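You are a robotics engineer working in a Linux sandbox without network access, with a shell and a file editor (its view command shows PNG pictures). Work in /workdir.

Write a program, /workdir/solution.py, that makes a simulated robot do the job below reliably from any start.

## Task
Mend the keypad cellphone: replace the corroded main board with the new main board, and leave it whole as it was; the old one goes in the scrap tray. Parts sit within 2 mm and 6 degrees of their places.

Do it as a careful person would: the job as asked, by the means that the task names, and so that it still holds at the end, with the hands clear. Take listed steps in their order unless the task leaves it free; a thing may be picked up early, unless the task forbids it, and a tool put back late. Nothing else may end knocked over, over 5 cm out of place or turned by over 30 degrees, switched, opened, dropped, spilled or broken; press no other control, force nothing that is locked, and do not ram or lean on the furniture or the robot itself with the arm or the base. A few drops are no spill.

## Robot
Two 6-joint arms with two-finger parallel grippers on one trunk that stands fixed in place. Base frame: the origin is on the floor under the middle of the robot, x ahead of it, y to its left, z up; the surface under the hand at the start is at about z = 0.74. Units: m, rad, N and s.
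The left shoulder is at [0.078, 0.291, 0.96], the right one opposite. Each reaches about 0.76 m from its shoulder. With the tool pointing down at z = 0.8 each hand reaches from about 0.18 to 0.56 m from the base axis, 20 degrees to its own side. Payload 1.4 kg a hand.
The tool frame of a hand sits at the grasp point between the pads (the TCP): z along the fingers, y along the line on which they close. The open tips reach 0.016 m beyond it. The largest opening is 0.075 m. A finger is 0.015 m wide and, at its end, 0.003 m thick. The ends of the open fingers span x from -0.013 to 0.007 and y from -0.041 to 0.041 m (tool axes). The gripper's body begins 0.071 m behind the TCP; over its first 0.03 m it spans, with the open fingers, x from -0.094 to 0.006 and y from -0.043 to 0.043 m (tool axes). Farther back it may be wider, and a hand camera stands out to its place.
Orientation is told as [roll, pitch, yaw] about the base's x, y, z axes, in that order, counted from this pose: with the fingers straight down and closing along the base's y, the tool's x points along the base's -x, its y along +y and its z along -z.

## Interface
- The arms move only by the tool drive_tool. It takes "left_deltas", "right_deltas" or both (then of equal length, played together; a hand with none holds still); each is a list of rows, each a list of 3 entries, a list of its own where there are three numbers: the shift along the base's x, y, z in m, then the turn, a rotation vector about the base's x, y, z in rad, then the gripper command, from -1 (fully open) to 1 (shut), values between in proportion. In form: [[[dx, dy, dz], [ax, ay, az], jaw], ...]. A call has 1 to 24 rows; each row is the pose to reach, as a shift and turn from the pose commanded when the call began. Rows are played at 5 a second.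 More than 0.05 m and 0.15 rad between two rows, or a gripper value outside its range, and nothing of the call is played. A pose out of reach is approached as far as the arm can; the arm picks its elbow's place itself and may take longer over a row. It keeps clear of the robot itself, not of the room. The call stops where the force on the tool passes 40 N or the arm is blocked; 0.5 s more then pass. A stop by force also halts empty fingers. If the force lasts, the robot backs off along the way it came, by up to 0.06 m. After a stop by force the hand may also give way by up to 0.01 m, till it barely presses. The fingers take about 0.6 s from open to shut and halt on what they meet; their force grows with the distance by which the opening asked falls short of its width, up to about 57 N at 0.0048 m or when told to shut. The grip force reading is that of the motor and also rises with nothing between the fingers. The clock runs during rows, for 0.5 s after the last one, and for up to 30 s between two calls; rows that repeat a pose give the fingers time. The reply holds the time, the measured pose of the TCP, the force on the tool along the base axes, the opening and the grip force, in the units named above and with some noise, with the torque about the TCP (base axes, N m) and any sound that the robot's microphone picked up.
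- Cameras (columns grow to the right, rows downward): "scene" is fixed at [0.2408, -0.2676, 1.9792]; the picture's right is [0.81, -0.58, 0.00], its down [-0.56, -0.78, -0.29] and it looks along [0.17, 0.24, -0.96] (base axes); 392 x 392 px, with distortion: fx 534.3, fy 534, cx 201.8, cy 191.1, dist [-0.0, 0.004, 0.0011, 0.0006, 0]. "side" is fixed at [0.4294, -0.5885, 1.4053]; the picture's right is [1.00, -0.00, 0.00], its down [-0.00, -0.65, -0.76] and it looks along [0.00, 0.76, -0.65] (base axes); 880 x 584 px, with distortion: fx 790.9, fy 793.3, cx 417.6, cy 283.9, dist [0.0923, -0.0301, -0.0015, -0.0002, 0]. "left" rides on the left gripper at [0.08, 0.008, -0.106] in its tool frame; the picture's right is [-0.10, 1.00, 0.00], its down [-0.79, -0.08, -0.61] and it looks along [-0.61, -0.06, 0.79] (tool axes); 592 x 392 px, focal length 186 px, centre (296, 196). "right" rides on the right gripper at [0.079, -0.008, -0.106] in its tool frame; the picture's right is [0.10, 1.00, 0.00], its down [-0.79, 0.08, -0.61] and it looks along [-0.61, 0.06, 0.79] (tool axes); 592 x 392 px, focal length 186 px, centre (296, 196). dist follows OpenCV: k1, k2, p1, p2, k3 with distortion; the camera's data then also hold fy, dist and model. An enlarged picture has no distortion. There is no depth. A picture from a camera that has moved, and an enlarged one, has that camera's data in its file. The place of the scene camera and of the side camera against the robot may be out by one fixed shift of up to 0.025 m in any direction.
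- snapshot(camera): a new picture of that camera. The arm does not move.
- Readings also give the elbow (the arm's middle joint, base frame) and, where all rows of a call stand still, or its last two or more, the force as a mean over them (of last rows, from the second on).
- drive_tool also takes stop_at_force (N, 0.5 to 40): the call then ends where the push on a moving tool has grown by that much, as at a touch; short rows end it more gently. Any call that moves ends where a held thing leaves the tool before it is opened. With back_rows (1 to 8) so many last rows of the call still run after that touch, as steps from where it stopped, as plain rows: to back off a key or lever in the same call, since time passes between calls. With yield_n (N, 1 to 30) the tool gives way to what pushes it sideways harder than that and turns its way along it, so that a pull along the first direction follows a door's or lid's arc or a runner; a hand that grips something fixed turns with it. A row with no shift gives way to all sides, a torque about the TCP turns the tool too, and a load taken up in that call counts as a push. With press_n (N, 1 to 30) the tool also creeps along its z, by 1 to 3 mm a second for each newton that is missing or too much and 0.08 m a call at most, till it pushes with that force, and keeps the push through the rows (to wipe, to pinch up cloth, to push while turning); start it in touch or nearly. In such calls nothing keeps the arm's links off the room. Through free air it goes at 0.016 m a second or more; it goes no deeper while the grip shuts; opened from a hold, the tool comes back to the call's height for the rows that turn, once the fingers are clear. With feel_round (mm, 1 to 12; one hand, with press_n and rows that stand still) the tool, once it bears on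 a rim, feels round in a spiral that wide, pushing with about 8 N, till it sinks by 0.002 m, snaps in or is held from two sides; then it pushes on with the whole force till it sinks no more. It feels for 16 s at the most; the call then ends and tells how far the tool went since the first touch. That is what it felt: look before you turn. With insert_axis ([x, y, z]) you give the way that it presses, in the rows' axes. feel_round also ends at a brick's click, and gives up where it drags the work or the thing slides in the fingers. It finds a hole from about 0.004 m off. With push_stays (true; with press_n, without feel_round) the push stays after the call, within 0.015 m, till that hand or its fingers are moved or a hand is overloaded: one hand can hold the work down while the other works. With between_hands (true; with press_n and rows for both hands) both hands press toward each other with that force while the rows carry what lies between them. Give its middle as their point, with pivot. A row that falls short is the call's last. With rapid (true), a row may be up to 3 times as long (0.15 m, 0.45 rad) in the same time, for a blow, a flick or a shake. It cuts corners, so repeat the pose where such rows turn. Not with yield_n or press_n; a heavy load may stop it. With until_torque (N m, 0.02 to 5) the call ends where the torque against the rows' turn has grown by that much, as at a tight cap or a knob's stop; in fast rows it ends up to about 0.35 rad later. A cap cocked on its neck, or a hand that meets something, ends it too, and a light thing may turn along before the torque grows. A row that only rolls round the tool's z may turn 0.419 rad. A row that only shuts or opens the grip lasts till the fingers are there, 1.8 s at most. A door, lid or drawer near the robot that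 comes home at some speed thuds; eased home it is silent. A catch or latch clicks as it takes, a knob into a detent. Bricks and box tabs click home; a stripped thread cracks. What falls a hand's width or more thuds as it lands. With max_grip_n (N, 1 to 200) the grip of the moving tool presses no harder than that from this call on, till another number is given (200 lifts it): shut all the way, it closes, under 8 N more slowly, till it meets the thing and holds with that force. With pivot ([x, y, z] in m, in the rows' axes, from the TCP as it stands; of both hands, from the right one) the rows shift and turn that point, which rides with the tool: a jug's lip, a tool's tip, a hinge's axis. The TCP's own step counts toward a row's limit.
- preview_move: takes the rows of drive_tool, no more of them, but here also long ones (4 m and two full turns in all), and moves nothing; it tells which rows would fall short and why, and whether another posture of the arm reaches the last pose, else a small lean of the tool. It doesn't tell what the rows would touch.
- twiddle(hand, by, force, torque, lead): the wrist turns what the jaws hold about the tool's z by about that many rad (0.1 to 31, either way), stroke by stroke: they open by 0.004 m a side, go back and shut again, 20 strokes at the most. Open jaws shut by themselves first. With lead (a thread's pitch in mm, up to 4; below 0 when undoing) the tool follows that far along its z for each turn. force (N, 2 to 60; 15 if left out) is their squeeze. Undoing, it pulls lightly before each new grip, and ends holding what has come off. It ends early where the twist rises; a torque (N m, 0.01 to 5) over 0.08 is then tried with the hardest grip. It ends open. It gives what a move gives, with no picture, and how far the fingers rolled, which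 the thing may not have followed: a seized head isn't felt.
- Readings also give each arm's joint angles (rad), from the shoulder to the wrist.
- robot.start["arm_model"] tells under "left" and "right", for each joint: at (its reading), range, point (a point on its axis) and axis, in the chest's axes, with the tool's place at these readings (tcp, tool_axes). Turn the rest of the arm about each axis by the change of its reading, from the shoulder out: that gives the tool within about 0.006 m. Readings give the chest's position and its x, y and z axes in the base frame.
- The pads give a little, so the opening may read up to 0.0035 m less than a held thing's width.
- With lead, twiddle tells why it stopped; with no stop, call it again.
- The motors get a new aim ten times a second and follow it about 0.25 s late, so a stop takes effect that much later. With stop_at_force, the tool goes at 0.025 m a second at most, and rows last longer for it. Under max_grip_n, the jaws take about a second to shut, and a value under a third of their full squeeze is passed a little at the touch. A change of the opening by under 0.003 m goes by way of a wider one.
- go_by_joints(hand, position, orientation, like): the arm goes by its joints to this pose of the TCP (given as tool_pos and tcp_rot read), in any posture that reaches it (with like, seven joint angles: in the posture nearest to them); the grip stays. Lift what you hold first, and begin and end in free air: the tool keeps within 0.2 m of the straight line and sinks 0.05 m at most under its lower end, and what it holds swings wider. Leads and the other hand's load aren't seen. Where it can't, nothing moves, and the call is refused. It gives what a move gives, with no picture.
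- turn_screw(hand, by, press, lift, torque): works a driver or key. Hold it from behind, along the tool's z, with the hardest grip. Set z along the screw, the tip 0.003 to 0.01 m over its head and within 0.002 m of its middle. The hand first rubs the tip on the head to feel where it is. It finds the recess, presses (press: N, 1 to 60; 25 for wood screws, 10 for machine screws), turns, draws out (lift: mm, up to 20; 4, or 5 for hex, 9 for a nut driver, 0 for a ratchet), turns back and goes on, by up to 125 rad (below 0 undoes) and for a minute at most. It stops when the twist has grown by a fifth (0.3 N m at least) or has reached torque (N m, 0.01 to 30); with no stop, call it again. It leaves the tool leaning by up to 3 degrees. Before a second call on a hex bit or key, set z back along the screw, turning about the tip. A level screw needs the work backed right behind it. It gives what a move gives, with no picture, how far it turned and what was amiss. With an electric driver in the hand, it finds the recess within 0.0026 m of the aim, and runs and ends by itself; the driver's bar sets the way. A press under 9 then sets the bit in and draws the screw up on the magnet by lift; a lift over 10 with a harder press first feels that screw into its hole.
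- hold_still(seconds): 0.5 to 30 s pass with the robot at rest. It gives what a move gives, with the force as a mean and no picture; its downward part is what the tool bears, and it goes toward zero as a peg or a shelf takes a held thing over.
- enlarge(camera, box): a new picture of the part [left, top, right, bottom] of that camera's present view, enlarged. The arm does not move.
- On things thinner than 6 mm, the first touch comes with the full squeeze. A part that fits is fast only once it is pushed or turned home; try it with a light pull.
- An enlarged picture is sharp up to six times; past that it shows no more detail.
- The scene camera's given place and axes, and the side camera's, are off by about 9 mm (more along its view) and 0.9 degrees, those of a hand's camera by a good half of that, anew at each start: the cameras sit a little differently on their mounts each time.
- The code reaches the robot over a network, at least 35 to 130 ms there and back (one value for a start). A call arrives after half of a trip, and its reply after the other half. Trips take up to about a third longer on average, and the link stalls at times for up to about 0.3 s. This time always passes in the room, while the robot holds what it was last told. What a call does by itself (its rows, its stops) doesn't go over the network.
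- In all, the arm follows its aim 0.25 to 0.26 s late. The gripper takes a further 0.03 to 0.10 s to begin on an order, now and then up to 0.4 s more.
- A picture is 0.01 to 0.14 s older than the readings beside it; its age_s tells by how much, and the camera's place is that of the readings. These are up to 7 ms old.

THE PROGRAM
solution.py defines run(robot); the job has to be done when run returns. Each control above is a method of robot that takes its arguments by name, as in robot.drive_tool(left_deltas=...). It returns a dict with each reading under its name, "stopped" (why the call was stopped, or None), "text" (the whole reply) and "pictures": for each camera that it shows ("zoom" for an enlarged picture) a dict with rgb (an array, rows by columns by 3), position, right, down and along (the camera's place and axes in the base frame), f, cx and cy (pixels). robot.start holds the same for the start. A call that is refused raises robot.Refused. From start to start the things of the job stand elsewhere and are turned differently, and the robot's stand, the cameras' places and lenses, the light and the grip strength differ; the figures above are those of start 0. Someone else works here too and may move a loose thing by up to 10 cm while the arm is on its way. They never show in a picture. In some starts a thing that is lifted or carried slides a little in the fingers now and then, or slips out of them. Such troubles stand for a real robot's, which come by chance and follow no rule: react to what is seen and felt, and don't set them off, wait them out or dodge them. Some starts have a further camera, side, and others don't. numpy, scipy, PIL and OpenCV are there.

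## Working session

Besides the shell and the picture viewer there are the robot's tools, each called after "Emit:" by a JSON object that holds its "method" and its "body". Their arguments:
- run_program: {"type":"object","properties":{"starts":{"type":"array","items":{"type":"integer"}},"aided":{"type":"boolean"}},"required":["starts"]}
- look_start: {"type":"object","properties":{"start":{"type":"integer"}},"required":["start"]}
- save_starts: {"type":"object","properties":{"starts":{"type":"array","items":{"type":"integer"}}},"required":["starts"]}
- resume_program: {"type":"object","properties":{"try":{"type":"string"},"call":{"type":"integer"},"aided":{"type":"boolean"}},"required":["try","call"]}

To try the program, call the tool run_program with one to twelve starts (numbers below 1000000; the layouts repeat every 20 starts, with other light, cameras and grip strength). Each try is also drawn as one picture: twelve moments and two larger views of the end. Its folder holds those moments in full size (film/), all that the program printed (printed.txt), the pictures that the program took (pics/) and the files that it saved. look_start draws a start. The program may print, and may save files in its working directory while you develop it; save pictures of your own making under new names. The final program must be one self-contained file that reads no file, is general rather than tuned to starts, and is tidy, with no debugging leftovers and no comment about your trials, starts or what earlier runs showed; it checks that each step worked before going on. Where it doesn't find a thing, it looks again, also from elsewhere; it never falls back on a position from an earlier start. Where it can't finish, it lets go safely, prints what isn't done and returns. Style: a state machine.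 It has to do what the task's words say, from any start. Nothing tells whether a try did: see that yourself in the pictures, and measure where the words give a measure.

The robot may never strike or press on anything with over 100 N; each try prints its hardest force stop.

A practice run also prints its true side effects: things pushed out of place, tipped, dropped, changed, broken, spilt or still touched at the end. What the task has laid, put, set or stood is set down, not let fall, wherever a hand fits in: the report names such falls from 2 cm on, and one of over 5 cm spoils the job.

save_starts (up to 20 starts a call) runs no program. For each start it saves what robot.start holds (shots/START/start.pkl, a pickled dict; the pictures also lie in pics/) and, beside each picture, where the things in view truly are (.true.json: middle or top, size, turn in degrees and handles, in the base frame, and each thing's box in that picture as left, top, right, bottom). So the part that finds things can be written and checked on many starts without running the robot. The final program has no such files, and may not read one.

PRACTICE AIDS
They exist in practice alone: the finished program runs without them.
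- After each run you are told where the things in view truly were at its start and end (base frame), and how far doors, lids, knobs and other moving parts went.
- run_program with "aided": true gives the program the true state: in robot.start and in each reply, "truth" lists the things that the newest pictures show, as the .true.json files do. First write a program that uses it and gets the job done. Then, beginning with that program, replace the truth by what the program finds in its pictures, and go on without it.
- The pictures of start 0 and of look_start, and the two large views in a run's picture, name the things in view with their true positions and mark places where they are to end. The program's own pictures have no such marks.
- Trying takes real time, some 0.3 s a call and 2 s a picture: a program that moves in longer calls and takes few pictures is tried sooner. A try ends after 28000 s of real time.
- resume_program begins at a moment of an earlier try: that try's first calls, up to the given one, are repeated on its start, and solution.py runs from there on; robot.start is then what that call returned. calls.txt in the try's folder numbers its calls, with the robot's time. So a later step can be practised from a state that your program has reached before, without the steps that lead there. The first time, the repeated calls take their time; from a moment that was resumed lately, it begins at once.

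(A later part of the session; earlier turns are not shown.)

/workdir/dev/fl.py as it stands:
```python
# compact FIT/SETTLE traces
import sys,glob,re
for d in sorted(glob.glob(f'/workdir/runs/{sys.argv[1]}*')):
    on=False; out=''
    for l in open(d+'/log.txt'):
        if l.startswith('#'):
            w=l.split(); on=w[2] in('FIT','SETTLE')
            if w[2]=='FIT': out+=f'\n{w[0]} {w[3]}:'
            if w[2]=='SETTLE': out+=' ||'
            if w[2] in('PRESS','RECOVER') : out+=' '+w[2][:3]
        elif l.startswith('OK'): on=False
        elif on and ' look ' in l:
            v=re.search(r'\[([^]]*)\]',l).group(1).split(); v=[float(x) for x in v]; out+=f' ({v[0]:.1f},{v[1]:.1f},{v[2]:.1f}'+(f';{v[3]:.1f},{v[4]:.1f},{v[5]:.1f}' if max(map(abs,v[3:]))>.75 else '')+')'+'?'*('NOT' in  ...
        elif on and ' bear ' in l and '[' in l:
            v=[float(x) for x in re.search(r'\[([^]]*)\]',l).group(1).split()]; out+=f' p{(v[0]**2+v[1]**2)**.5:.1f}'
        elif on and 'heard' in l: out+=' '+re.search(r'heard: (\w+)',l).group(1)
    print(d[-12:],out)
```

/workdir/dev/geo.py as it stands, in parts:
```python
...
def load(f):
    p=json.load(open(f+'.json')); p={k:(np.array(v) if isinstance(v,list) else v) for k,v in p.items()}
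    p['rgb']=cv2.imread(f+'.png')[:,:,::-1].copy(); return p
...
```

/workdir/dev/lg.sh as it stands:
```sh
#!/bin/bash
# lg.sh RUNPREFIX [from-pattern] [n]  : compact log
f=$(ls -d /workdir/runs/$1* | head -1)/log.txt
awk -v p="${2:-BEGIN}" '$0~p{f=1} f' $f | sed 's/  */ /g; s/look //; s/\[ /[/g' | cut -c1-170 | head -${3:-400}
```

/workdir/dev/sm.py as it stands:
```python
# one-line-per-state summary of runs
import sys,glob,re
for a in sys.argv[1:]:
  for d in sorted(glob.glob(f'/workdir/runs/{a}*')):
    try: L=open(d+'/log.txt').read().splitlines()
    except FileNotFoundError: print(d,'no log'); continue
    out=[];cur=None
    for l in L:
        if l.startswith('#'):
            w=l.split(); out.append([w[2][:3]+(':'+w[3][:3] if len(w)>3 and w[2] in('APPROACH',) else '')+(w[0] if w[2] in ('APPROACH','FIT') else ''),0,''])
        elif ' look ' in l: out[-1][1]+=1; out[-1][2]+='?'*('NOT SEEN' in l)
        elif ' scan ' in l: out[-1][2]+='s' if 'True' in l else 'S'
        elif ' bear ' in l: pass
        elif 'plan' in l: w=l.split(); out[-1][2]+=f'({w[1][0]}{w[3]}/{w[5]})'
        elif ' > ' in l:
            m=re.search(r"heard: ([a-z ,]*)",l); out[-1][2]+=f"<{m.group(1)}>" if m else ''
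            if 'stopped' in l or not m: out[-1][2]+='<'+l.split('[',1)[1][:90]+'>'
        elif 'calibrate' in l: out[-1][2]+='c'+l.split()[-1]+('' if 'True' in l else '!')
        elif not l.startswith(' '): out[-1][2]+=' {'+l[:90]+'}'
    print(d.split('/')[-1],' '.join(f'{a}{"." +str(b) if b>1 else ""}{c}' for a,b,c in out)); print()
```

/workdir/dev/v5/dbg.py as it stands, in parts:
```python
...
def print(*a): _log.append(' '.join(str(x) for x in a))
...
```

```bash
cd /workdir/dev; ls ../runs | tail -22; python3 fl.py '027*56' | cut -c1-1500; python3 sm.py '027*48' '027*45'
```

```text
025_start5
025_start6
026_start40
026_start42
026_start44
026_start46
026_start51
026_start53
026_start55
026_start58
027_start41
027_start43
027_start45
027_start47
027_start48
027_start49
027_start50
027_start52
027_start54
027_start56
027_start57
027_start59
/027_start56 
#184 new: (0.6,0.7,17.1) (0.9,1.3,15.7) (-0.1,0.2,12.4) (-3.1,-1.4,10.2) (0.0,1.2,9.7) (0.4,0.3,8.1) (1.0,1.3,7.4) (0.5,0.8,6.1) (0.6,0.8,6.1) (0.7,0.9,6.0) (0.9,1.0,6.0) (1.0,0.9,6.0) (1.0,1.0,5.9) || p0.3 (0.9,1.1,6.0) p0.9 (0.9,1.1,6.0) p1.5 (0.9,1.1,6.0) p2.1 (0.8,1.1,6.0) p2.6 (0.8,0.9,5.9) p3.3 (0.8,0.8,5.9) p3.9 (0.6,0.6,5.8) p4.5 (0.5,0.3,5.9;0.2,0.9,-0.2) p5.1 (0.5,0.1,5.7;0.3,1.1,-0.2) p5.7 (0.3,-0.0,5.5;0.5,1.7,-0.1) p6.0 (0.1,-0.1,5.9;0.3,2.0,0.2) p6.0 (-1.7,15.2,4.8;0.5,0.8,1.9)
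#244 new: (-0.6,-0.4,14.4) (0.1,-0.1,13.6) (0.2,-0.2,8.6) (2.2,1.2,8.6) (0.4,-0.2,6.3) (0.3,-0.2,6.4) (0.3,-0.2,6.3) (0.3,-0.2,6.2) (0.3,-0.2,6.1) (0.4,-0.2,6.0) (0.3,-0.2,6.0) (0.3,-0.1,5.9) || p0.0 (0.1,-0.1,5.6) p0.6 (0.0,-0.1,5.4;-0.8,-0.2,0.5) p1.3 (-0.0,-0.2,5.3;-1.0,-0.2,0.4) p1.8 (0.0,-0.2,5.2;-1.0,-0.2,0.3) p2.4 (-0.1,0.2,0.2;-0.1,0.8,-0.5) PRE
#319 frame: (-1.4,1.8,13.2) (-1.0,0.7,9.0) (-0.4,0.3,8.0) (0.1,-0.7,5.9) || p0.1 (-0.7,-0.8,1.7) snap PRE
#374 cover: (0.1,0.7,18.3) (-0.2,-1.1,14.3) (0.6,-0.6,14.0) (0.6,-0.5,12.9) (0.9,-0.1,12.4) (-0.7,-1.3,9.8) || p0.3 (-0.9,0.0,5.4) p0.2 (-0.4,0.3,1.6) PRE
027_start48 BEGss APP:cov#10(l90/0)c0.87/96 REA.3 GRI CAR.2<pop> SET REL APP:fra#46(l90/0) REA.3 GRI CAR<pop><'stopped in row 7 (left hand): the held thing left the tool; the commanded pose is now the> {carry: the inner frame slipped out of the fingers} REC SEE?s SEE?Ss APP:old#83(r90/33)c0.92/104 REA.4 GRI CAR.2s SET REL INSss APP:new#133(r90/27) REA.3 GRI CAR.3 FIT#161.7 SET.4 PRE REL APP:new#189(l90/0) APP:fra#194(l90/0) DRA SEE?s APP:fra#223(l90/0) DRA SEE?s APP:fra#249(l90/0) REA.4 GRI CAR.2 FIT#278.4 SET.2 PRE<snap> REL SEE APP:fra#298(l90/0) APP:spk#300(l90/0) REA.5 GRI CAR.2 FIT#339.6 SET.3 PRE REL APP:spk#372(l90/0) APP:spk#376(l90/0) REA {reach: the loudspeaker has moved under the fingers} REC APP:spk#385(l90/0) REA {reach: the loudspeaker has moved under the fingers} REC APP:spk#395(l90/0) REA {reach: the loudspeaker has moved under the fingers} REC APP:spk#406(l90/0) REA {reach: the loudspeaker has moved under the fingers} REC APP:spk#418(l-90/0) APP:spk#423(l0/0) APP:cov#426(l90/0) REA.3 GRI CAR.3 FIT#456.4 SET.4 PRE<snap> REL APP:cov#477(l90/0) FINss {The phone has its new main board and is closed; the corroded board is in the scrap tray.}

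027_start45 BEGss APP:cov#10(l90/0)c0.95/108 REA.3 GRI CAR.2<pop> SET REL APP:fra#44(l90/0) REA.3 GRI CAR.2<pop> SET REL APP:old#74(r90/27)c0.89/102 {approach: the right camera doesn't make out its fingers and the holder} REC APP:old#87(r90/27) {approach: the right camera doesn't make out its fingers and the holder} REC APP:old#96(l0/33) REA.3 GRI CAR.2s SET REL INSss APP:new#134(l90/0) REA.3 GRI CAR.3 FIT#164.5 SET PRE REL APP:new#182(l90/0) APP:fra#184(l90/0) REA.3 GRI CAR.3 FIT#215.5 SET.5 PRE<snap> REL APP:fra#240(l90/0) APP:cov#243(l90/0) REA.3 GRI CAR.3 FIT#275.5 SET.5 PRE<snap> REL APP:cov#301(l90/0) FINss {The phone has its new main board and is closed; the corroded board is in the scrap tray.}
```

```bash
cd /workdir/dev; ./lg.sh '027*48' 'SEEK' 130
```

```text
#70 t=79 SEEK frame clear
 #72 frame b0.72/170 p0.10/39 [-109.5 -1.5 0. 0. 0. -0.2] tool [0.6 13.7 56.5] lag 3 Fz -0.9 NOT SEEN
 #74 scan left frame True 0.63/178 [-71.5 9.8 1.8 -2.3 -14.3 -1.1]
 #75 muster ['spk'] ['0.79/101', '0.53/40'] 
#75 t=79 SEEK spk clear
 #77 spk b0.92/234 p0.47/37 [-71.1 54.9 2.7 -2.3 -14.3 -1.1] tool [-22.6 -45.4 59.7] lag 3 Fz -0.9 NOT SEEN
 #79 scan left spk False 0.51/39 [-71.1 54.9 2.7 -2.3 -14.3 -1.1]
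 #83 scan left spk True 0.91/68 [-70.2 30.8 -0.7 -1.9 -0.9 179.4]
#83 t=86 APPROACH old scrap
 plan right yaw 90 pitch 33 room [0.55, 0.23] 12
 calibrate right True [77.4 -13.8 -112.8] 0.92/104
 bench [441.4 95. 745. 0. 0. -45.2] offset [2.2 11.7 -7.4] lean [-1.9 2.4 -2.3] 0.75/192
 #91 old b0.70/173 p0.91/142 [0.2 0.4 -0.6 0.1 -0.2 -0. ] tool [-1.5 16.2 31.7] lag 5 Fz -0.4 
#91 t=104 REACH old scrap
 #96 old b0.87/183 p0.89/123 [0.1 0.4 -0.6 0.1 -0. -0. ] tool [2.7 19.4 17.4] lag -4 Fz 1.0 
 #98 old b0.83/174 p0.88/119 [0.1 0.5 -0.7 0.2 -0.1 -0.1] tool [0.9 18.1 14.8] lag -3 Fz 0.4 
 #100 old b0.84/177 p0.88/112 [0.1 0.4 -0.6 0.1 -0.2 -0.1] tool [0.1 17.3 9.5] lag -4 Fz 0.8 
 #102 old b0.81/171 p0.87/105 [0. 0.5 -0.7 0.1 -0.1 -0. ] tool [-0.1 17.5 5.3] lag -4 Fz 0.5 
#102 t=113 GRIP old scrap
 #105 old b0.81/173 p0.89/86 [-0.1 0.8 -0.4 -0. 0.7 -0.1] tool [0. 18.4 5.4] lag -6 Fz 2.1 
#105 t=116 CARRY old scrap
 #109 old b0.81/185 p0.83/80 [-1. 0.7 16.8 -0.1 0.1 -0.2] tool [-0. 18.4 5.2] lag 5 Fz -1.6 
 #112 old b0.00/0 p0.91/87 [250.2 -4.7 42.8 0.2 -0.3 0. ] tool [0. 18.7 5.1] lag -3 Fz 0.0 
 #114 scan right tray True 1.00/81 [260.6 -1.9 0. 0. 0. -0. ]
#114 t=124 SET_DOWN old scrap
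#124 t=136 RELEASE old scrap
#127 t=139 INSPECT_TRAY old scrap
 #131 scan scene tray True 0.99/149 [255.8 0. 0. 0. 0. 0.1]
 #133 scan scene old True 0.86/135 [254. -5.8 6. -1.3 -3.5 0.4]
#133 t=144 APPROACH new fit
 plan right yaw 90 pitch 27 room [0.29, 0.35] 12
 #137 new b0.80/223 p0.87/212 [136.2 0.4 7.6 -0.2 -0.1 0.2] tool [-1.5 18.5 41.7] lag -2 Fz 0.5 
#137 t=154 REACH new fit
 #142 new b0.73/189 p0.85/188 [136.2 0.6 7.4 -0.1 -0.1 0.2] tool [0.6 17.9 15.1] lag -2 Fz 0.0 
 #145 new b0.76/191 p0.84/180 [136.1 0.7 7.4 -0.1 -0. 0.2] tool [1.6 17.7 9.6] lag -3 Fz 1.6 
 #148 new b0.77/179 p0.82/174 [136.3 0.7 7.5 -0.1 -0.3 0.2] tool [1.4 17.9 4.5] lag -3 Fz 1.1 
#148 t=164 GRIP new fit
 #152 new b0.82/192 p0.91/155 [138.2 2.9 7.8 -0. -0.3 0.8] tool [-0.3 18.2 4.8] lag -5 Fz 2.6 
#152 t=168 CARRY new fit
 #156 new b0.77/215 p0.86/147 [137.2 1.2 37.2 -0.6 -0.2 0.7] tool [-0.2 18.2 4.8] lag 8 Fz -0.3 
 #159 new b0.80/285 p0.84/143 [66.7 1.7 39.3 -0.2 -0.3 0.4] tool [-0.2 18.3 4.8] lag 7 Fz -1.4 
 #159 below []
 #161 new b0.80/163 p0.94/159 [1.1 0.1 15.1 -0.4 -0. -0.2] tool [-0.3 18.3 4.8] lag 7 Fz -0.5 
#161 t=178 FIT new fit
 #163 new b0.81/160 p0.96/163 [0.9 1. 15.2 -0.2 0. -0.2] tool [-0.2 18.3 4.8] lag -3 Fz 0.4 
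 #165 new b0.79/156 p0.96/163 [0.8 -0.2 10.2 0.3 0.1 -0.2] tool [-0.2 18.3 4.8] lag -3 Fz 0.3 
 #167 new b0.78/151 p0.95/162 [-0. -0. 10.3 0.3 -0.3 -0.2] tool [-0.2 18.3 4.8] lag -4 Fz -0.1 
 #169 new b0.78/152 p0.95/162 [-0.1 0.8 10.8 0.3 -0.4 -0.2] tool [-0.3 18.3 4.7] lag -7 Fz -0.6 
 #171 new b0.77/158 p0.97/164 [-1.5 1.5 9.6 0.5 0.1 0.2] tool [-0.2 18.2 4.8] lag -8 Fz 0.1 
 #173 new b0.81/156 p0.96/163 [-1.5 1. 7.9 0.2 0.1 0.2] tool [-0.3 18.2 4.8] lag -8 Fz 0.8 
 #175 new b0.78/151 p0.93/157 [-1.3 0.3 5.5 0.1 0.2 0.2] tool [-0.2 18.1 4.8] lag -8 Fz -1.2 
#175 t=188 SETTLE new fit
 bear [0.3 -0.1 -1.9] [0. 0. 0.]
 #177 new b0.80/150 p0.93/157 [-1.3 -0.2 4.7 -0. 0.2 0.2] tool [-0.2 18.2 4.8] lag -9 Fz 2.6 
 bear [0.5 0.1 -2. ] [0. -21. -16.]
 #179 new b0.83/154 p0.91/155 [-1.3 -0.1 4.9 -0.1 0.1 0.1] tool [-0.3 18.2 4.7] lag -10 Fz 2.7 
 bear [1.1 0.1 -2.1] [8. -35. -27.]
 #181 new b0.77/154 p0.93/157 [0.3 -0.5 4.5 -0.3 -0.3 -0.3] tool [-0.2 18.2 4.8] lag -11 Fz -0.7 
 bear [-0.5 0.7 -2.1] [42. 0. 3.]
 #183 new b0.83/172 p0.95/163 [0.3 0.3 -0. -0.3 -0.3 -0.2] tool [-0.1 18.2 4.8] lag -3 Fz 1.2 
 bear 0 0
#184 t=196 PRESS new fit
 bear 0 0
#186 t=201 RELEASE new fit
#189 t=204 APPROACH new fit
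 plan left yaw 90 pitch 0 room [0.52] 12
 #194 new b0.72/172 p0.88/214 [0.2 0.2 -0.4 -0.1 0.1 -0.2] tool [-2.1 19.6 35.6] lag -4 Fz 1.2 
#194 t=214 APPROACH frame fit
 plan left yaw 90 pitch 0 room [0.9] 12
 #199 frame b0.85/200 p0.87/205 [-71.8 9.9 4. 0.8 -12.2 -0.9] tool [9.5 13.8 33.2] lag -2 Fz 0.3 
 #200 muster [] ['0.97/109', '0.91/68'] 
#200 t=219 DRAG frame drag
#218 t=240 SEEK frame drag
 #220 frame b0.72/175 p0.34/83 [-94.2 9.9 4. 0.8 -12.2 -0.9] tool [18.3 18.6 31.8] lag 6 Fz -1.2 NOT SEEN
 #222 scan left frame True 0.88/221 [-70. 10.4 3.7 0.4 -14.1 -1.2]
 #223 muster [] ['0.97/128', '0.91/68'] 
#223 t=240 APPROACH frame fit
 plan left yaw 90 pitch 0 room [0.89] 12
 #227 frame b0.85/189 p0.82/165 [-70.3 10.3 4.4 0.1 -13. -1.2] tool [8.5 16.9 35.4] lag 2 Fz -0.5 
 #228 muster [] ['0.97/109', '0.91/68'] 
#228 t=246 DRAG frame drag
#244 t=265 SEEK frame drag
 #246 frame b0.81/205 p0.34/60 [-70.3 -12.1 4.4 0.1 -13. -1.2] tool [9.2 25.4 35.2] lag 4 Fz -1.1 NOT SEEN
 #248 scan left frame True 0.85/176 [-72.3 3.8 4. 0.8 -12.8 -0.6]
 #249 muster [] ['0.97/108', '0.91/68'] 
#249 t=265 APPROACH frame fit
 plan left yaw 90 pitch 0 room [0.95, 0.52] 12
 #253 frame b0.81/196 p0.90/212 [-72.3 3.6 4.2 0.8 -12.6 -0.5] tool [9.4 17.1 36. ] lag -1 Fz -1.6 
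 #254 muster [] ['0.97/109', '0.91/68'] 
#254 t=271 REACH frame fit
 #259 frame b0.86/184 p0.94/229 [-72.3 3.6 4.2 0.8 -12.4 -0.3] tool [0.3 14.9 15. ] lag 4 Fz -2.9 
 #263 frame b0.85/162 p0.93/227 [-72.2 3.6 4. 0.6 -12.7 -0.4] tool [0.7 18.6 8.8] lag -2 Fz 2.4 
 #266 frame b0.80/160 p0.94/229 [-72.3 3.7 4.1 0.8 -12.4 -0.4] tool [-0.3 17.2 6.9] lag -2 Fz 1.2 
 #269 frame b0.83/166 p0.94/228 [-72.3 3.7 4.1 0.8 -12.2 -0.4] tool [-0.1 15.1 4.6] lag -2 Fz 2.5 
#269 t=280 GRIP frame fit
 #273 frame b0.84/170 p0.94/225 [-72.4 3.7 4.3 0.8 -12.1 -0.5] tool [0.1 15.3 4.8] lag -0 Fz -0.5 
#273 t=283 CARRY frame fit
 #276 frame b0.80/179 p0.88/212 [-74.3 3.8 41.3 0.4 0.1 -0.4] tool [0.2 15.3 4.9] lag 1 Fz 0.8 
 #278 frame b0.79/145 p0.88/212 [-1.2 2.4 15.4 0.2 -0.1 0. ] tool [0.2 15.3 5. ] lag 1 Fz 0.6 
#278 t=288 FIT frame fit
 #280 frame b0.79/152 p0.90/217 [-1.7 -0.1 11.9 0.1 0.5 0. ] tool [0.2 15.4 4.9] lag 1 Fz 0.4 
 #282 frame b0.78/140 p0.88/212 [-0.4 0.4 9.1 0.1 0.5 0. ] tool [0.2 15.4 4.8] lag 1 Fz -1.9 
 #284 frame b0.79/147 p0.88/213 [0.7 -0.2 8.3 0.3 0.2 0. ] tool [0.2 15.4 4.7] lag 0 Fz 0.9 
 #286 frame b0.76/154 p0.89/215 [0.5 -0.3 6.9 0.4 0.2 0.1] tool [0.2 15.4 4.7] lag -1 Fz -0.9 
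#286 t=295 SETTLE frame fit
 bear [-0.1 0.1 -1.8] [0. 0. 0.]
 #288 frame b0.79/160 p0.90/218 [-1.3 -0.9 3.3 0.1 0.4 -0.1] tool [0.1 15.4 4.6] lag -1 Fz 1.0 
 bear [0.3 0.2 -1.9] [0. 0. 0.]
 #290 frame b0.80/159 p0.91/221 [-0.8 -0.7 1. 0.4 0.2 -0.1] tool [0.2 15.4 4.6] lag -3 Fz 1.6 
 bear 0 0
#291 t=300 PRESS frame fit
 #292 > left ['heard: snap'] F [-0.4, 0.4, -0.5]
 bear 0 0
#293 t=305 RELEASE frame fit
#296 t=308 SEEK spk fit
 #298 spk b0.79/241 p1.00/96 [-71. 24.2 -0.9 -0.7 -0.5 -179.9] tool [-69.9 9.5 58.9] lag 4 Fz 0.1 
#298 t=308 APPROACH frame fit
 plan left yaw 90 pitch 0 room [0.52] 12
 #299 frame b0.77/200 p0.93/233 [-0.3 -0.5 -0.1 0.4 -1.1 0. ] tool [0.1 15.2 33. ] lag 4 Fz 0.1 
 #300 muster [] ['0.99/129', '1.00/96'] 
#300 t=308 APPROACH spk fit
 plan left yaw 90 pitch 0 room [0.2, 0.19] 12
 #306 spk b0.76/196 p0.95/91 [-71.9 23.3 -0.9 0.5 -0.3 179.8] tool [6.2 -2.4 35. ] lag -1 Fz 0.6 
#306 t=320 REACH spk fit
 #311 spk b0.69/143 p1.00/105 [-71. 22.8 -1.9 -0.2 -0.5 -179.9] tool [0.1 -3.3 17. ] lag -0 Fz 0.2 
 #314 spk b0.70/142 p0.97/102 [-70.7 22.8 -2.1 -0.1 -0.5 -179.9] tool [-0.3 -0.5 16.8] lag -1 Fz 0.0 
 #318 spk b0.66/129 p0.98/103 [-70.6 23. -1.9 0.3 -0.2 -179.6] tool [-0.6 0.3 10.5] lag -5 Fz 2.0 
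 #324 spk b0.69/130 p0.91/95 [-70.3 23.3 -1.3 1.8 0.2 -179. ] tool [1.2 0.9 1.9] lag 2 Fz -0.5 
 #328 spk b0.71/135 p0.92/97 [-70.3 23.2 -1.5 1.2 0.1 -179.2] tool [0.5 0.2 4.4] lag 4 Fz -0.6 
#328 t=340 GRIP spk fit
```

```bash
cd /workdir/dev; ./lg.sh '027*48' '#328 t' 75
```

```text
#328 t=340 GRIP spk fit
 #332 spk b0.71/147 p1.00/74 [-66.8 22.8 -1.7 0.4 -0.7 -179.1] tool [-0. -1.2 9.3] lag 2 Fz 0.2 
#332 t=343 CARRY spk fit
 #335 spk b0.85/211 p1.00/74 [-67.6 23.4 41.3 -0.1 -0.3 -178.9] tool [0. -1.2 9.3] lag 4 Fz -1.9 
 #339 spk b0.86/221 p1.00/74 [-1. 0.9 16.9 0.7 0.2 -0.5] tool [0. -1. 9.] lag -0 Fz 0.0 
#339 t=350 FIT spk fit
 #342 spk b0.85/214 p1.00/74 [-0. -0.6 14.2 0.4 -0.1 -0.2] tool [0. -1. 8.9] lag -1 Fz 0.9 
 #345 spk b0.82/201 p1.00/74 [-1.1 -1.7 10.9 0.1 0.4 0.2] tool [0. -1. 9.] lag -2 Fz 1.1 
 #348 spk b0.80/195 p1.00/74 [0.9 -1.1 7.6 0. 0.2 0.2] tool [-0. -1. 9.] lag -2 Fz 0.8 
 #351 spk b0.78/188 p0.89/66 [2.3 -1.5 5.1 -0.6 -0.3 0.2] tool [-0. -1.2 9.3] lag -1 Fz 0.9 
 #354 spk b0.89/215 p1.00/74 [1.3 -0.4 5. 0.1 -0.2 0.1] tool [-0. -1.1 9.1] lag -1 Fz -0.2 
 #357 spk b0.88/215 p0.88/65 [-0.5 -0.8 4.1 -0.1 0. 0.1] tool [-0. -1.1 9.2] lag -1 Fz 2.3 
#357 t=357 SETTLE spk fit
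 bear [-0.1 -0.1 -1.9] [0. 0. 0.]
 #360 spk b0.78/189 p0.97/72 [1.9 0.7 0.6 0.2 -0.4 -0. ] tool [-0. -1.1 9.2] lag -4 Fz 0.3 
 bear [0.4 0.1 -1.9] [0. 0. 0.]
 #363 spk b0.80/193 p0.97/72 [1.8 0.8 0.5 0.2 -0.4 -0.2] tool [-0. -1.1 9.2] lag -5 Fz 3.0 
 bear [0.9 0.4 -2.1] [25. -39. 24.]
 #366 spk b0.78/186 p0.92/68 [-0.9 1. -0.6 0. 0.3 -0.4] tool [-0. -1.1 9. ] lag -3 Fz 1.1 
 bear 0 0
#367 t=362 PRESS spk fit
 bear 0 0
#369 t=367 RELEASE spk fit
#372 t=370 APPROACH spk fit
 plan left yaw 90 pitch 0 room [0.2] 12
 #376 spk b0.82/222 p0.88/84 [-0.1 -0.8 1.7 -2.3 2.1 1.7] tool [-1.8 1.3 36.3] lag 1 Fz -0.5 
#376 t=372 APPROACH spk fit
 plan left yaw 90 pitch 0 room [0.24, 0.2] 12
 #378 spk b0.85/231 p0.89/85 [-0.2 -0.9 1.9 -2.6 2.5 2.1] tool [-2. 1.3 36.2] lag 1 Fz -0.5 
#378 t=372 REACH spk fit
 #383 spk b0.78/188 p0.96/92 [0. 0. 0. 0. 0. 0.] tool [-0.3 -0.9 13.9] lag 5 Fz -1.0 
reach: the loudspeaker has moved under the fingers
#383 t=377 RECOVER spk fit
#385 t=380 APPROACH spk fit
 plan left yaw 90 pitch 0 room [0.25, 0.2] 12
 #389 spk b0.74/212 p0.75/73 [-0.5 -1.7 2.7 -2.8 4.7 3.4] tool [-5.5 0.2 39.3] lag -1 Fz 0.6 
#389 t=382 REACH spk fit
 #393 spk b0.84/199 p0.84/81 [0. 0. 0. 0. 0. 0.] tool [-2.4 0.5 13. ] lag 4 Fz -2.3 
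reach: the loudspeaker has moved under the fingers
#393 t=387 RECOVER spk fit
#395 t=389 APPROACH spk fit
 plan left yaw 90 pitch 0 room [0.27, 0.2] 12
 #399 spk b0.78/225 p0.76/74 [-0.8 -1.3 2.5 -2.7 6.1 4.3] tool [-7.2 -2. 42.5] lag -0 Fz 0.1 
#399 t=392 REACH spk fit
 #404 spk b0.87/201 p0.93/97 [0. 0. 0. 0. 0. 0.] tool [-1.8 3.1 14.1] lag 5 Fz -1.1 
reach: the loudspeaker has moved under the fingers
#404 t=397 RECOVER spk fit
#406 t=400 APPROACH spk fit
 plan left yaw 90 pitch 0 room [0.29, 0.21] 12
 #410 spk b0.78/227 p0.82/86 [0.3 -1.3 2.6 -2.5 0.9 0.9] tool [-2.9 -2.2 42.3] lag 0 Fz 0.7 
#410 t=402 REACH spk fit
 #416 spk b0.77/191 p0.94/90 [0. 0. 0. 0. 0. 0.] tool [-1.9 1.2 15. ] lag 7 Fz -1.3 
reach: the loudspeaker has moved under the fingers
#416 t=409 RECOVER spk fit
#418 t=413 APPROACH spk fit
 plan left yaw -90 pitch 0 room [0.5, 0.45] 12
 #423 spk b0.85/208 p0.97/93 [0. 0. 0. 0. 0. 0.] tool [7.3 -3.7 43.3] lag 7 Fz -0.7 
#423 t=422 APPROACH spk fit
 plan left yaw 0 pitch 0 room [0.36] 12
 #426 spk b0.65/162 p0.96/80 [0. 0. 0. 0. 0. 0.] tool [-4.8 2.2 38.1] lag 5 Fz -1.1 
#426 t=427 APPROACH cover fit
 plan left yaw 90 pitch 0 room [0.7, 0.51] 12
 #430 cover b0.77/160 p0.89/150 [-189.8 6.9 0. 0.1 0.4 0.1] tool [11.7 -1.4 39. ] lag 1 Fz -1.4 
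#430 t=434 REACH cover fit
 #435 cover b0.79/109 p0.95/180 [-189.4 6.9 -0.1 0.2 0.3 0.2] tool [1. -0.2 23. ] lag 0 Fz 0.1 
 #438 cover b0.82/98 p0.99/187 [-189.5 7.1 -0.1 0.2 0.2 0.1] tool [0.5 -0.2 8.6] lag 1 Fz 1.2 
 #441 cover b0.80/92 p0.99/188 [-189.6 7. -0.1 0.2 0.3 0.1] tool [-0.8 -0.6 5.5] lag -0 Fz 1.4 
#441 t=442 GRIP cover fit
 #445 cover b0.79/104 p1.00/161 [-191.6 7.3 0.1 0.2 0.2 0. ] tool [0. -0.6 5.6] lag 2 Fz -0.4 
#445 t=445 CARRY cover fit
 #448 cover b0.72/155 p1.00/161 [-192.3 7.3 44.3 0. 0.6 -0.1] tool [0.1 -0.5 5.5] lag 4 Fz -1.9 
 #451 cover b0.93/198 p1.00/161 [-72.1 5.4 46.9 0.5 -0.2 -0. ] tool [0. -0.5 5.4] lag 3 Fz 0.4 
 #454 below ['0.94/140', '0.97/108', '0.00/0']
 #456 cover b0.84/184 p1.00/161 [-2.6 3.3 23.2 0.2 0.3 0.4] tool [-0. -0.5 5.5] lag 1 Fz 0.2 
#456 t=454 FIT cover fit
```

```bash
cd /workdir/dev; cat vt.py; ./lg.sh '027*56' '#184 t' 75
```

```text
import json,glob,os,sys
for f in ['p1_base','p2a_model','p2b_parts','p3_vision','p4_arm']: exec(open(f'/workdir/dev/{f}.py').read())
np.set_printoptions(precision=2,suppress=True,linewidth=200)
def shot(f):
    p=json.load(open(f+'.json')); p['rgb']=cv2.imread(f+'.png')[:,:,::-1].copy(); return p
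def rd(run): return glob.glob(f'/workdir/runs/{run:03d}_*' if isinstance(run,int) else f'/workdir/runs/{run}')[0]
def rp(run,n): return glob.glob(rd(run)+f'/pics/{n:03d}_*.png')[0][:-4]
def pic(run,n,g=None): return Picture(shot(rp(run,n)),g)
def draw(p,items,screen=None,k=2):
    im=cv2.resize(np.clip(p.rgb,0,255).astype(np.uint8)[:,:,::-1],None,fx=k,fy=k,interpolation=cv2.INTER_CUBIC).copy()
    for model,pose in items:
        sc=screen or Screen()
        sc=Screen(sc.hulls,[t for t in sc.things if t[1] is not model])
        idx,pts,t,a=outline_of(model,pose,sc)
        i2,nr,noise,_=measure([p],model,pose,sc,0.8)
        ok=set(i2[np.abs(misses(model,pose,i2,nr)[1])<1.5*noise]) if len(i2) else set()
        for i,q in zip(idx,p.project(pts)):
            if abs(q).max()<5000: cv2.circle(im,tuple(int(v) for v in np.round(((q+.5)*k-.5)*16)),20,(0,255,0) if i in ok else (255,0,255),-1,cv2.LINE_AA,4)
    return im
def rect(p,pose,z,x0,x1,y0,y1,k=6,grid=10):
    xs,ys=np.meshgrid(np.arange(x0,x1,1/k),np.arange(y1,y0,-1/k))
    px=p.project(moved(pose,np.stack([xs,ys,0*xs+z],-1)))
    im=np.clip(p.sample(px),0,255).astype(np.uint8)[:,:,::-1].copy()
    ov=im.copy()
    for x in range(int(np.ceil(x0/grid)*grid),int(x1),grid):
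        cv2.line(ov,(int((x-x0)*k),0),(int((x-x0)*k),im.shape[0]),(0,255,255),1); cv2.putText(im,str(x),(int((x-x0)*k)+2,12),0,.4,(0,255,255));cv2.putText(ov,str(x),(int((x-x0)*k)+2,12),0,.4,(0,255,255))
    for y in range(int(np.ceil(y0/grid)*grid),int(y1),grid):
        cv2.line(ov,(0,int((y1-y)*k)),(im.shape[1],int((y1-y)*k)),(0,255,255),1); cv2.putText(im,str(y),(2,int((y1-y)*k)-2),0,.4,(0,255,255));cv2.putText(ov,str(y),(2,int((y1-y)*k)-2),0,.4,(0,255,255))
    return cv2.addWeighted(im,.65,ov,.35,0)
def save(ims,cols=None,f='/workdir/pics/m.png'):
    cols=cols or len(ims); h=max(i.shape[0] for i in ims); w=max(i.shape[1] for i in ims)
    M=np.zeros((h*((len(ims)+cols-1)//cols),w*cols,3),np.uint8)
    for n,i in enumerate(ims): M[n//cols*h:n//cols*h+i.shape[0],n%cols*w:n%cols*w+i.shape[1]]=i
    cv2.imwrite(f,M)
def H(x,y): return shift(x,y,748)@turn(Z,-45)
#184 t=206 FIT new fit
 #186 new b0.65/142 p0.79/143 [0.6 0.7 17.1 0.1 -0.2 -0.1] tool [1. 18.2 5.1] lag -2 Fz -0.8 
 #188 new b0.64/138 p0.77/141 [0.9 1.3 15.7 0.2 -0.4 -0.2] tool [1.1 18.2 5.1] lag -5 Fz 0.3 
 #190 new b0.62/127 p0.79/144 [-0.1 0.2 12.4 0.2 -0.6 0.3] tool [1.1 18.2 5.1] lag -5 Fz 0.5 
 #192 new b0.67/148 p0.80/145 [-3.1 -1.4 10.2 0. 0.3 0.4] tool [1.4 18.1 4.9] lag -4 Fz 0.1 
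 #194 new b0.60/133 p0.79/144 [0. 1.2 9.7 0. 0.2 0.2] tool [1.3 18.1 5. ] lag -4 Fz -1.6 
 #196 new b0.60/133 p0.79/144 [0.4 0.3 8.1 -0. 0.4 0.2] tool [1.4 18.1 4.9] lag -4 Fz 1.0 
 #198 new b0.64/132 p0.79/143 [1. 1.3 7.4 -0. -0. -0.1] tool [1.3 18.1 5. ] lag -5 Fz 1.4 
 #200 new b0.68/137 p0.79/145 [0.5 0.8 6.1 0.1 -0.2 -0.1] tool [1.3 18.1 4.9] lag -6 Fz 2.0 
 #202 new b0.66/132 p0.80/145 [0.6 0.8 6.1 0.2 -0.1 -0. ] tool [1.3 18.1 4.9] lag -8 Fz 1.9 
 #204 new b0.68/139 p0.81/148 [0.7 0.9 6. 0.3 -0.3 -0.1] tool [1.3 18.1 4.9] lag -9 Fz 3.2 
 #206 new b0.64/131 p0.80/145 [0.9 1. 6. 0.3 -0.1 0.1] tool [1.3 18.1 4.9] lag -11 Fz 1.0 
 #208 new b0.68/139 p0.78/142 [1. 0.9 6. 0.3 -0.2 -0. ] tool [1.3 18.1 4.9] lag -13 Fz 5.1 
 #210 new b0.65/132 p0.79/144 [1. 1. 5.9 0.4 -0.1 0.1] tool [1.3 18.1 4.9] lag -14 Fz 7.9 
#210 t=239 SETTLE new fit
 bear [-0.2 -0.2 -1.9] [0. 0. 0.]
 #212 new b0.67/138 p0.81/148 [0.9 1.1 6. 0.3 -0.2 0. ] tool [1.3 18.1 4.9] lag -7 Fz 7.7 
 bear [-0.6 -0.7 -2.1] [-29. 21. -2.]
 #214 new b0.67/136 p0.79/144 [0.9 1.1 6. 0.3 -0.2 0. ] tool [1.3 18.1 4.9] lag -10 Fz 9.2 
 bear [-1. -1.1 -2.2] [-58. 41. -6.]
 #216 new b0.64/131 p0.78/142 [0.9 1.1 6. 0.3 -0.2 0. ] tool [1.3 18.1 4.9] lag -14 Fz 8.2 
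 bear [-1.3 -1.6 -2.4] [-90. 57. -11.]
 #218 new b0.65/133 p0.78/142 [0.8 1.1 6. 0.2 0. 0. ] tool [1.3 18.1 4.9] lag -16 Fz 9.4 
 bear [-1.6 -2.1 -2.6] [-114. 54. -12.]
 #220 new b0.67/136 p0.80/146 [0.8 0.9 5.9 0.3 0.2 0.1] tool [1.3 18.1 4.9] lag -19 Fz 9.5 
 bear [-2.2 -2.4 -2.8] [-146. 36. -21.]
 #222 new b0.68/138 p0.81/147 [0.8 0.8 5.9 0.3 0.3 -0. ] tool [1.3 18.1 4.9] lag -22 Fz 11.0 
 bear [-2.8 -2.7 -3. ] [-175. 9. -16.]
 #224 new b0.66/133 p0.81/147 [0.6 0.6 5.8 0.2 0.7 -0.2] tool [1.3 18.1 4.9] lag -24 Fz 11.6 
 bear [-3.4 -3. -3.1] [-196. -61. 6.]
 #226 new b0.66/134 p0.78/142 [0.5 0.3 5.9 0.2 0.9 -0.2] tool [1.4 18.1 4.9] lag -26 Fz 11.2 
 bear [-4.4 -2.5 -3.3] [-222. -150. 23.]
 #228 new b0.67/137 p0.78/142 [0.5 0.1 5.7 0.3 1.1 -0.2] tool [1.4 18.1 4.9] lag -28 Fz 12.4 
 bear [-5.6 -1. -3.5] [-250. -250. 40.]
 #230 new b0.66/140 p0.79/144 [0.3 -0. 5.5 0.5 1.7 -0.1] tool [1.5 18.1 4.7] lag -29 Fz 11.3 
 bear [-6. 0.5 -3.6] [-250. -250. 48.]
 #232 new b0.67/140 p0.79/143 [0.1 -0.1 5.9 0.3 2. 0.2] tool [1.5 18.1 4.7] lag -28 Fz 11.4 
 bear [-2.8 5.3 -3.6] [-250. -250. 25.]
 #234 new b0.62/127 p0.76/139 [-1.7 15.2 4.8 0.5 0.8 1.9] tool [1.6 18. 4.6] lag -12 Fz 6.1 
 bear 0 0
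#235 t=278 CARRY new fit
 #239 new b0.66/139 p0.78/142 [-6.5 11.9 10.7 -1. 1.1 2.2] tool [1.7 18. 4.6] lag 17 Fz -1.9 
 #242 new b0.65/141 p0.81/147 [-5.7 12.4 15.8 -0.3 -0.2 2. ] tool [1. 18.2 5.1] lag 15 Fz 0.1 
 #244 new b0.66/144 p0.77/139 [-0.6 -0.4 16.4 0. -0.1 0.3] tool [1. 18.1 5.1] lag 15 Fz -1.5 
#244 t=287 FIT new fit
 #246 new b0.66/141 p0.78/142 [-0.6 -0.4 14.4 0.2 -0.2 0.1] tool [1.1 18.1 5. ] lag -2 Fz 0.5 
 #248 new b0.66/140 p0.78/142 [0.1 -0.1 13.6 0.3 -0.5 0.1] tool [1.1 18.2 5. ] lag -5 Fz 0.0 
 #250 new b0.67/138 p0.76/139 [0.2 -0.2 8.6 -0.2 0.3 -0.1] tool [1.3 18.1 5. ] lag -3 Fz 1.4 
 #252 new b0.65/138 p0.78/142 [2.2 1.2 8.6 0.1 -0.3 -0. ] tool [1.2 18.1 5. ] lag -5 Fz 0.8 
 #254 new b0.68/146 p0.78/142 [0.4 -0.2 6.3 0. -0.2 -0.1] tool [1.3 18. 4.9] lag -4 Fz 0.1 
 #256 new b0.67/135 p0.80/145 [0.3 -0.2 6.4 0.1 -0.3 0.1] tool [1.4 18. 4.8] lag -6 Fz 2.2 
 #258 new b0.67/134 p0.79/145 [0.3 -0.2 6.3 0. -0.3 -0. ] tool [1.4 18. 4.9] lag -8 Fz 2.2 
 #260 new b0.67/144 p0.79/143 [0.3 -0.2 6.2 -0.2 -0.1 0. ] tool [1.4 18. 4.8] lag -9 Fz 1.8 
 #262 new b0.68/145 p0.79/143 [0.3 -0.2 6.1 -0.1 -0.2 0.1] tool [1.5 18. 4.8] lag -11 Fz 3.2 
 #264 new b0.68/146 p0.79/144 [0.4 -0.2 6. -0.3 -0.3 0.1] tool [1.5 18. 4.8] lag -12 Fz 4.3 
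 #266 new b0.67/144 p0.80/146 [0.3 -0.2 6. -0.3 -0.2 0.1] tool [1.6 18. 4.7] lag -14 Fz 4.6 
 #268 new b0.68/145 p0.80/145 [0.3 -0.1 5.9 -0.4 -0.3 0.2] tool [1.6 18. 4.6] lag -15 Fz 5.8 
#268 t=316 SETTLE new fit
 bear [-0. 0. -1.8] [0. 0. 0.]
 #270 new b0.68/145 p0.81/148 [0.1 -0.1 5.6 -0.6 -0.2 0.4] tool [1.6 18. 4.6] lag -6 Fz 8.5 
 bear [0.1 0.6 -2. ] [60. 18. -42.]
 #272 new b0.66/142 p0.78/143 [0. -0.1 5.4 -0.8 -0.2 0.5] tool [1.7 18. 4.4] lag -5 Fz 6.9 
 bear [1. 0.8 -2.2] [148. 42. -90.]
 #274 new b0.66/142 p0.80/145 [-0. -0.2 5.3 -1. -0.2 0.4] tool [1.7 18. 4.4] lag -2 Fz 6.4 
 bear [1.4 1.2 -2.4] [247. 67. -135.]
 #276 new b0.67/144 p0.80/145 [0. -0.2 5.2 -1. -0.2 0.3] tool [1.7 18. 4.4] lag -0 Fz 8.8 
 bear [1.2 2.1 -2.5] [250. 84. -171.]
 #278 new b0.62/117 p0.81/147 [-0.1 0.2 0.2 -0.1 0.8 -0.5] tool [1.6 18. 4.4] lag 3 Fz 7.1 
 bear 0 0
#279 t=333 PRESS new fit
 bear 0 0
#281 t=337 RELEASE new fit
#284 t=341 APPROACH new fit
 plan left yaw 90 pitch 0 room [0.48] 12
 #288 new b0.85/176 p0.91/197 [0.2 0.2 -0.2 -0.1 0.2 0. ] tool [-1.2 17.7 37.2] lag 9 Fz 0.3 
```

```bash
cd /workdir/dev; for r in 026 027; do python3 fl.py $r; done | grep -o '^#[0-9]* [a-z]*:\|||.*' | paste - - | sed 's/([^)]*)//g' | awk '{print $2, $(NF-2), $(NF-1), $NF, NF-3}' | sort | awk '{printf "%s | ", $0} END {print ""}'
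```

```text
cover: REC REC REC 17 | cover: p0.0 p0.0 PRE 3 | cover: p0.0 p0.0 PRE 4 | cover: p0.0 p0.0 PRE 4 | cover: p0.0 p0.0 PRE 7 | cover: p0.0 p0.6 PRE 6 | cover: p0.1 p0.1 PRE 3 | cover: p0.1 p0.2 PRE 3 | cover: p0.1 p0.2 PRE 3 | cover: p0.1 p0.2 PRE 3 | cover: p0.2 p0.1 PRE 4 | cover: p0.2 p0.2 PRE 3 | cover: p0.2 p0.2 PRE 4 | cover: p0.2 p0.2 PRE 4 | cover: p0.2 p0.8 PRE 5 | cover: p0.3 p0.2 PRE 3 | cover: p0.4 p0.4 PRE 6 | cover: p3.0 p3.5 PRE 16 | cover: snap p0.1 PRE 5 | frame: REC REC REC 9 | frame: p0.0 p0.0 PRE 3 | frame: p0.1 p0.3 PRE 3 | frame: p0.1 p0.4 PRE 3 | frame: p0.1 snap PRE 3 | frame: p0.1 snap PRE 8 | frame: p0.7 p0.0 PRE 6 | frame: p0.9 p0.2 PRE 5 | frame: p0.9 p0.3 PRE 6 | frame: p1.3 p0.3 PRE 5 | frame: p1.5 p0.2 PRE 5 | frame: snap p0.0 PRE 5 | frame: snap p0.0 PRE 6 | frame: snap p0.0 PRE 6 | frame: snap p0.0 PRE 9 | frame: snap p0.2 PRE 6 | frame: snap p0.9 PRE 6 | frame: snap p2.2 PRE 10 | frame: || p0.0 PRE 2 | frame: || p0.2 PRE 2 | new: REC REC REC 9 | new: p0.0 p0.0 PRE 3 | new: p0.0 p0.0 PRE 3 | new: p0.2 p0.1 PRE 3 | new: p0.3 p0.9 PRE 3 | new: p0.6 p0.4 PRE 4 | new: p0.9 p0.0 PRE 5 | new: p1.0 p0.1 PRE 5 | new: p1.1 p0.9 PRE 5 | new: p1.3 p1.2 PRE 6 | new: p1.8 p2.4 PRE 6 | new: p5.7 p6.0 p6.0 12 | new: || p0.0 PRE 2 | new: || p0.0 PRE 2 | new: || p0.0 PRE 2 | new: || p0.0 PRE 2 | new: || p0.1 PRE 2 | new: || p0.1 PRE 2 | new: || p0.1 PRE 2 | new: || p0.1 PRE 2 | new: || p0.2 PRE 2 | spk: REC REC REC 8 | 
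```

```bash
cd /workdir/dev; grep -h "  bench" ../runs/02[67]*/log.txt | awk '{print $NF}' | sort | tr '\n' ' '; echo; grep -h -B3 "doesn't make out" ../runs/027*45/log.txt; python3 - <<'E'
import pickle,glob
r=pickle.load(open(glob.glob('/workdir/runs/027*45')[0]+'/rec.pkl','rb'))
for x in r:
    if x['model']=='reg' and x['args'][1]==55: print(x['n'],round(x['support'],2),x['count'],x['args'])
E
```

```text
0.60/122 0.62/183 0.62/188 0.63/203 0.64/218 0.65/205 0.66/165 0.68/180 0.69/182 0.70/145 0.70/158 0.70/195 0.73/191 0.74/145 0.74/196 0.75/192 0.75/199 0.75/204 0.75/210 0.75/219 0.77/205 0.77/210 0.78/137 0.78/212 0.78/258 0.79/199 0.79/250 0.80/191 0.81/210 0.81/230 0.82/198 0.82/218 0.82/269 0.85/193 0.85/258 0.88/197 0.90/248 
#74 t=80 APPROACH old scrap
  plan right yaw 90 pitch 27 room [0.25, 0.25] 12
  calibrate right True [  88.4   -9.6 -109.4] 0.89/102
approach: the right camera doesn't make out its fingers and the holder
#86 t=100 RECOVER old scrap
#87 t=102 APPROACH old scrap
  plan right yaw 90 pitch 27 room [0.25, 0.25] 12
approach: the right camera doesn't make out its fingers and the holder
14 0.85 193 (inf, 55)
80 0.48 150 (inf, 55)
82 0.55 145 (inf, 55)
84 0.45 117 (inf, 55)
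86 0.6 186 (inf, 55)
89 0.52 167 (inf, 55)
91 0.56 143 (inf, 55)
93 0.47 125 (inf, 55)
95 0.31 102 (inf, 55)
```

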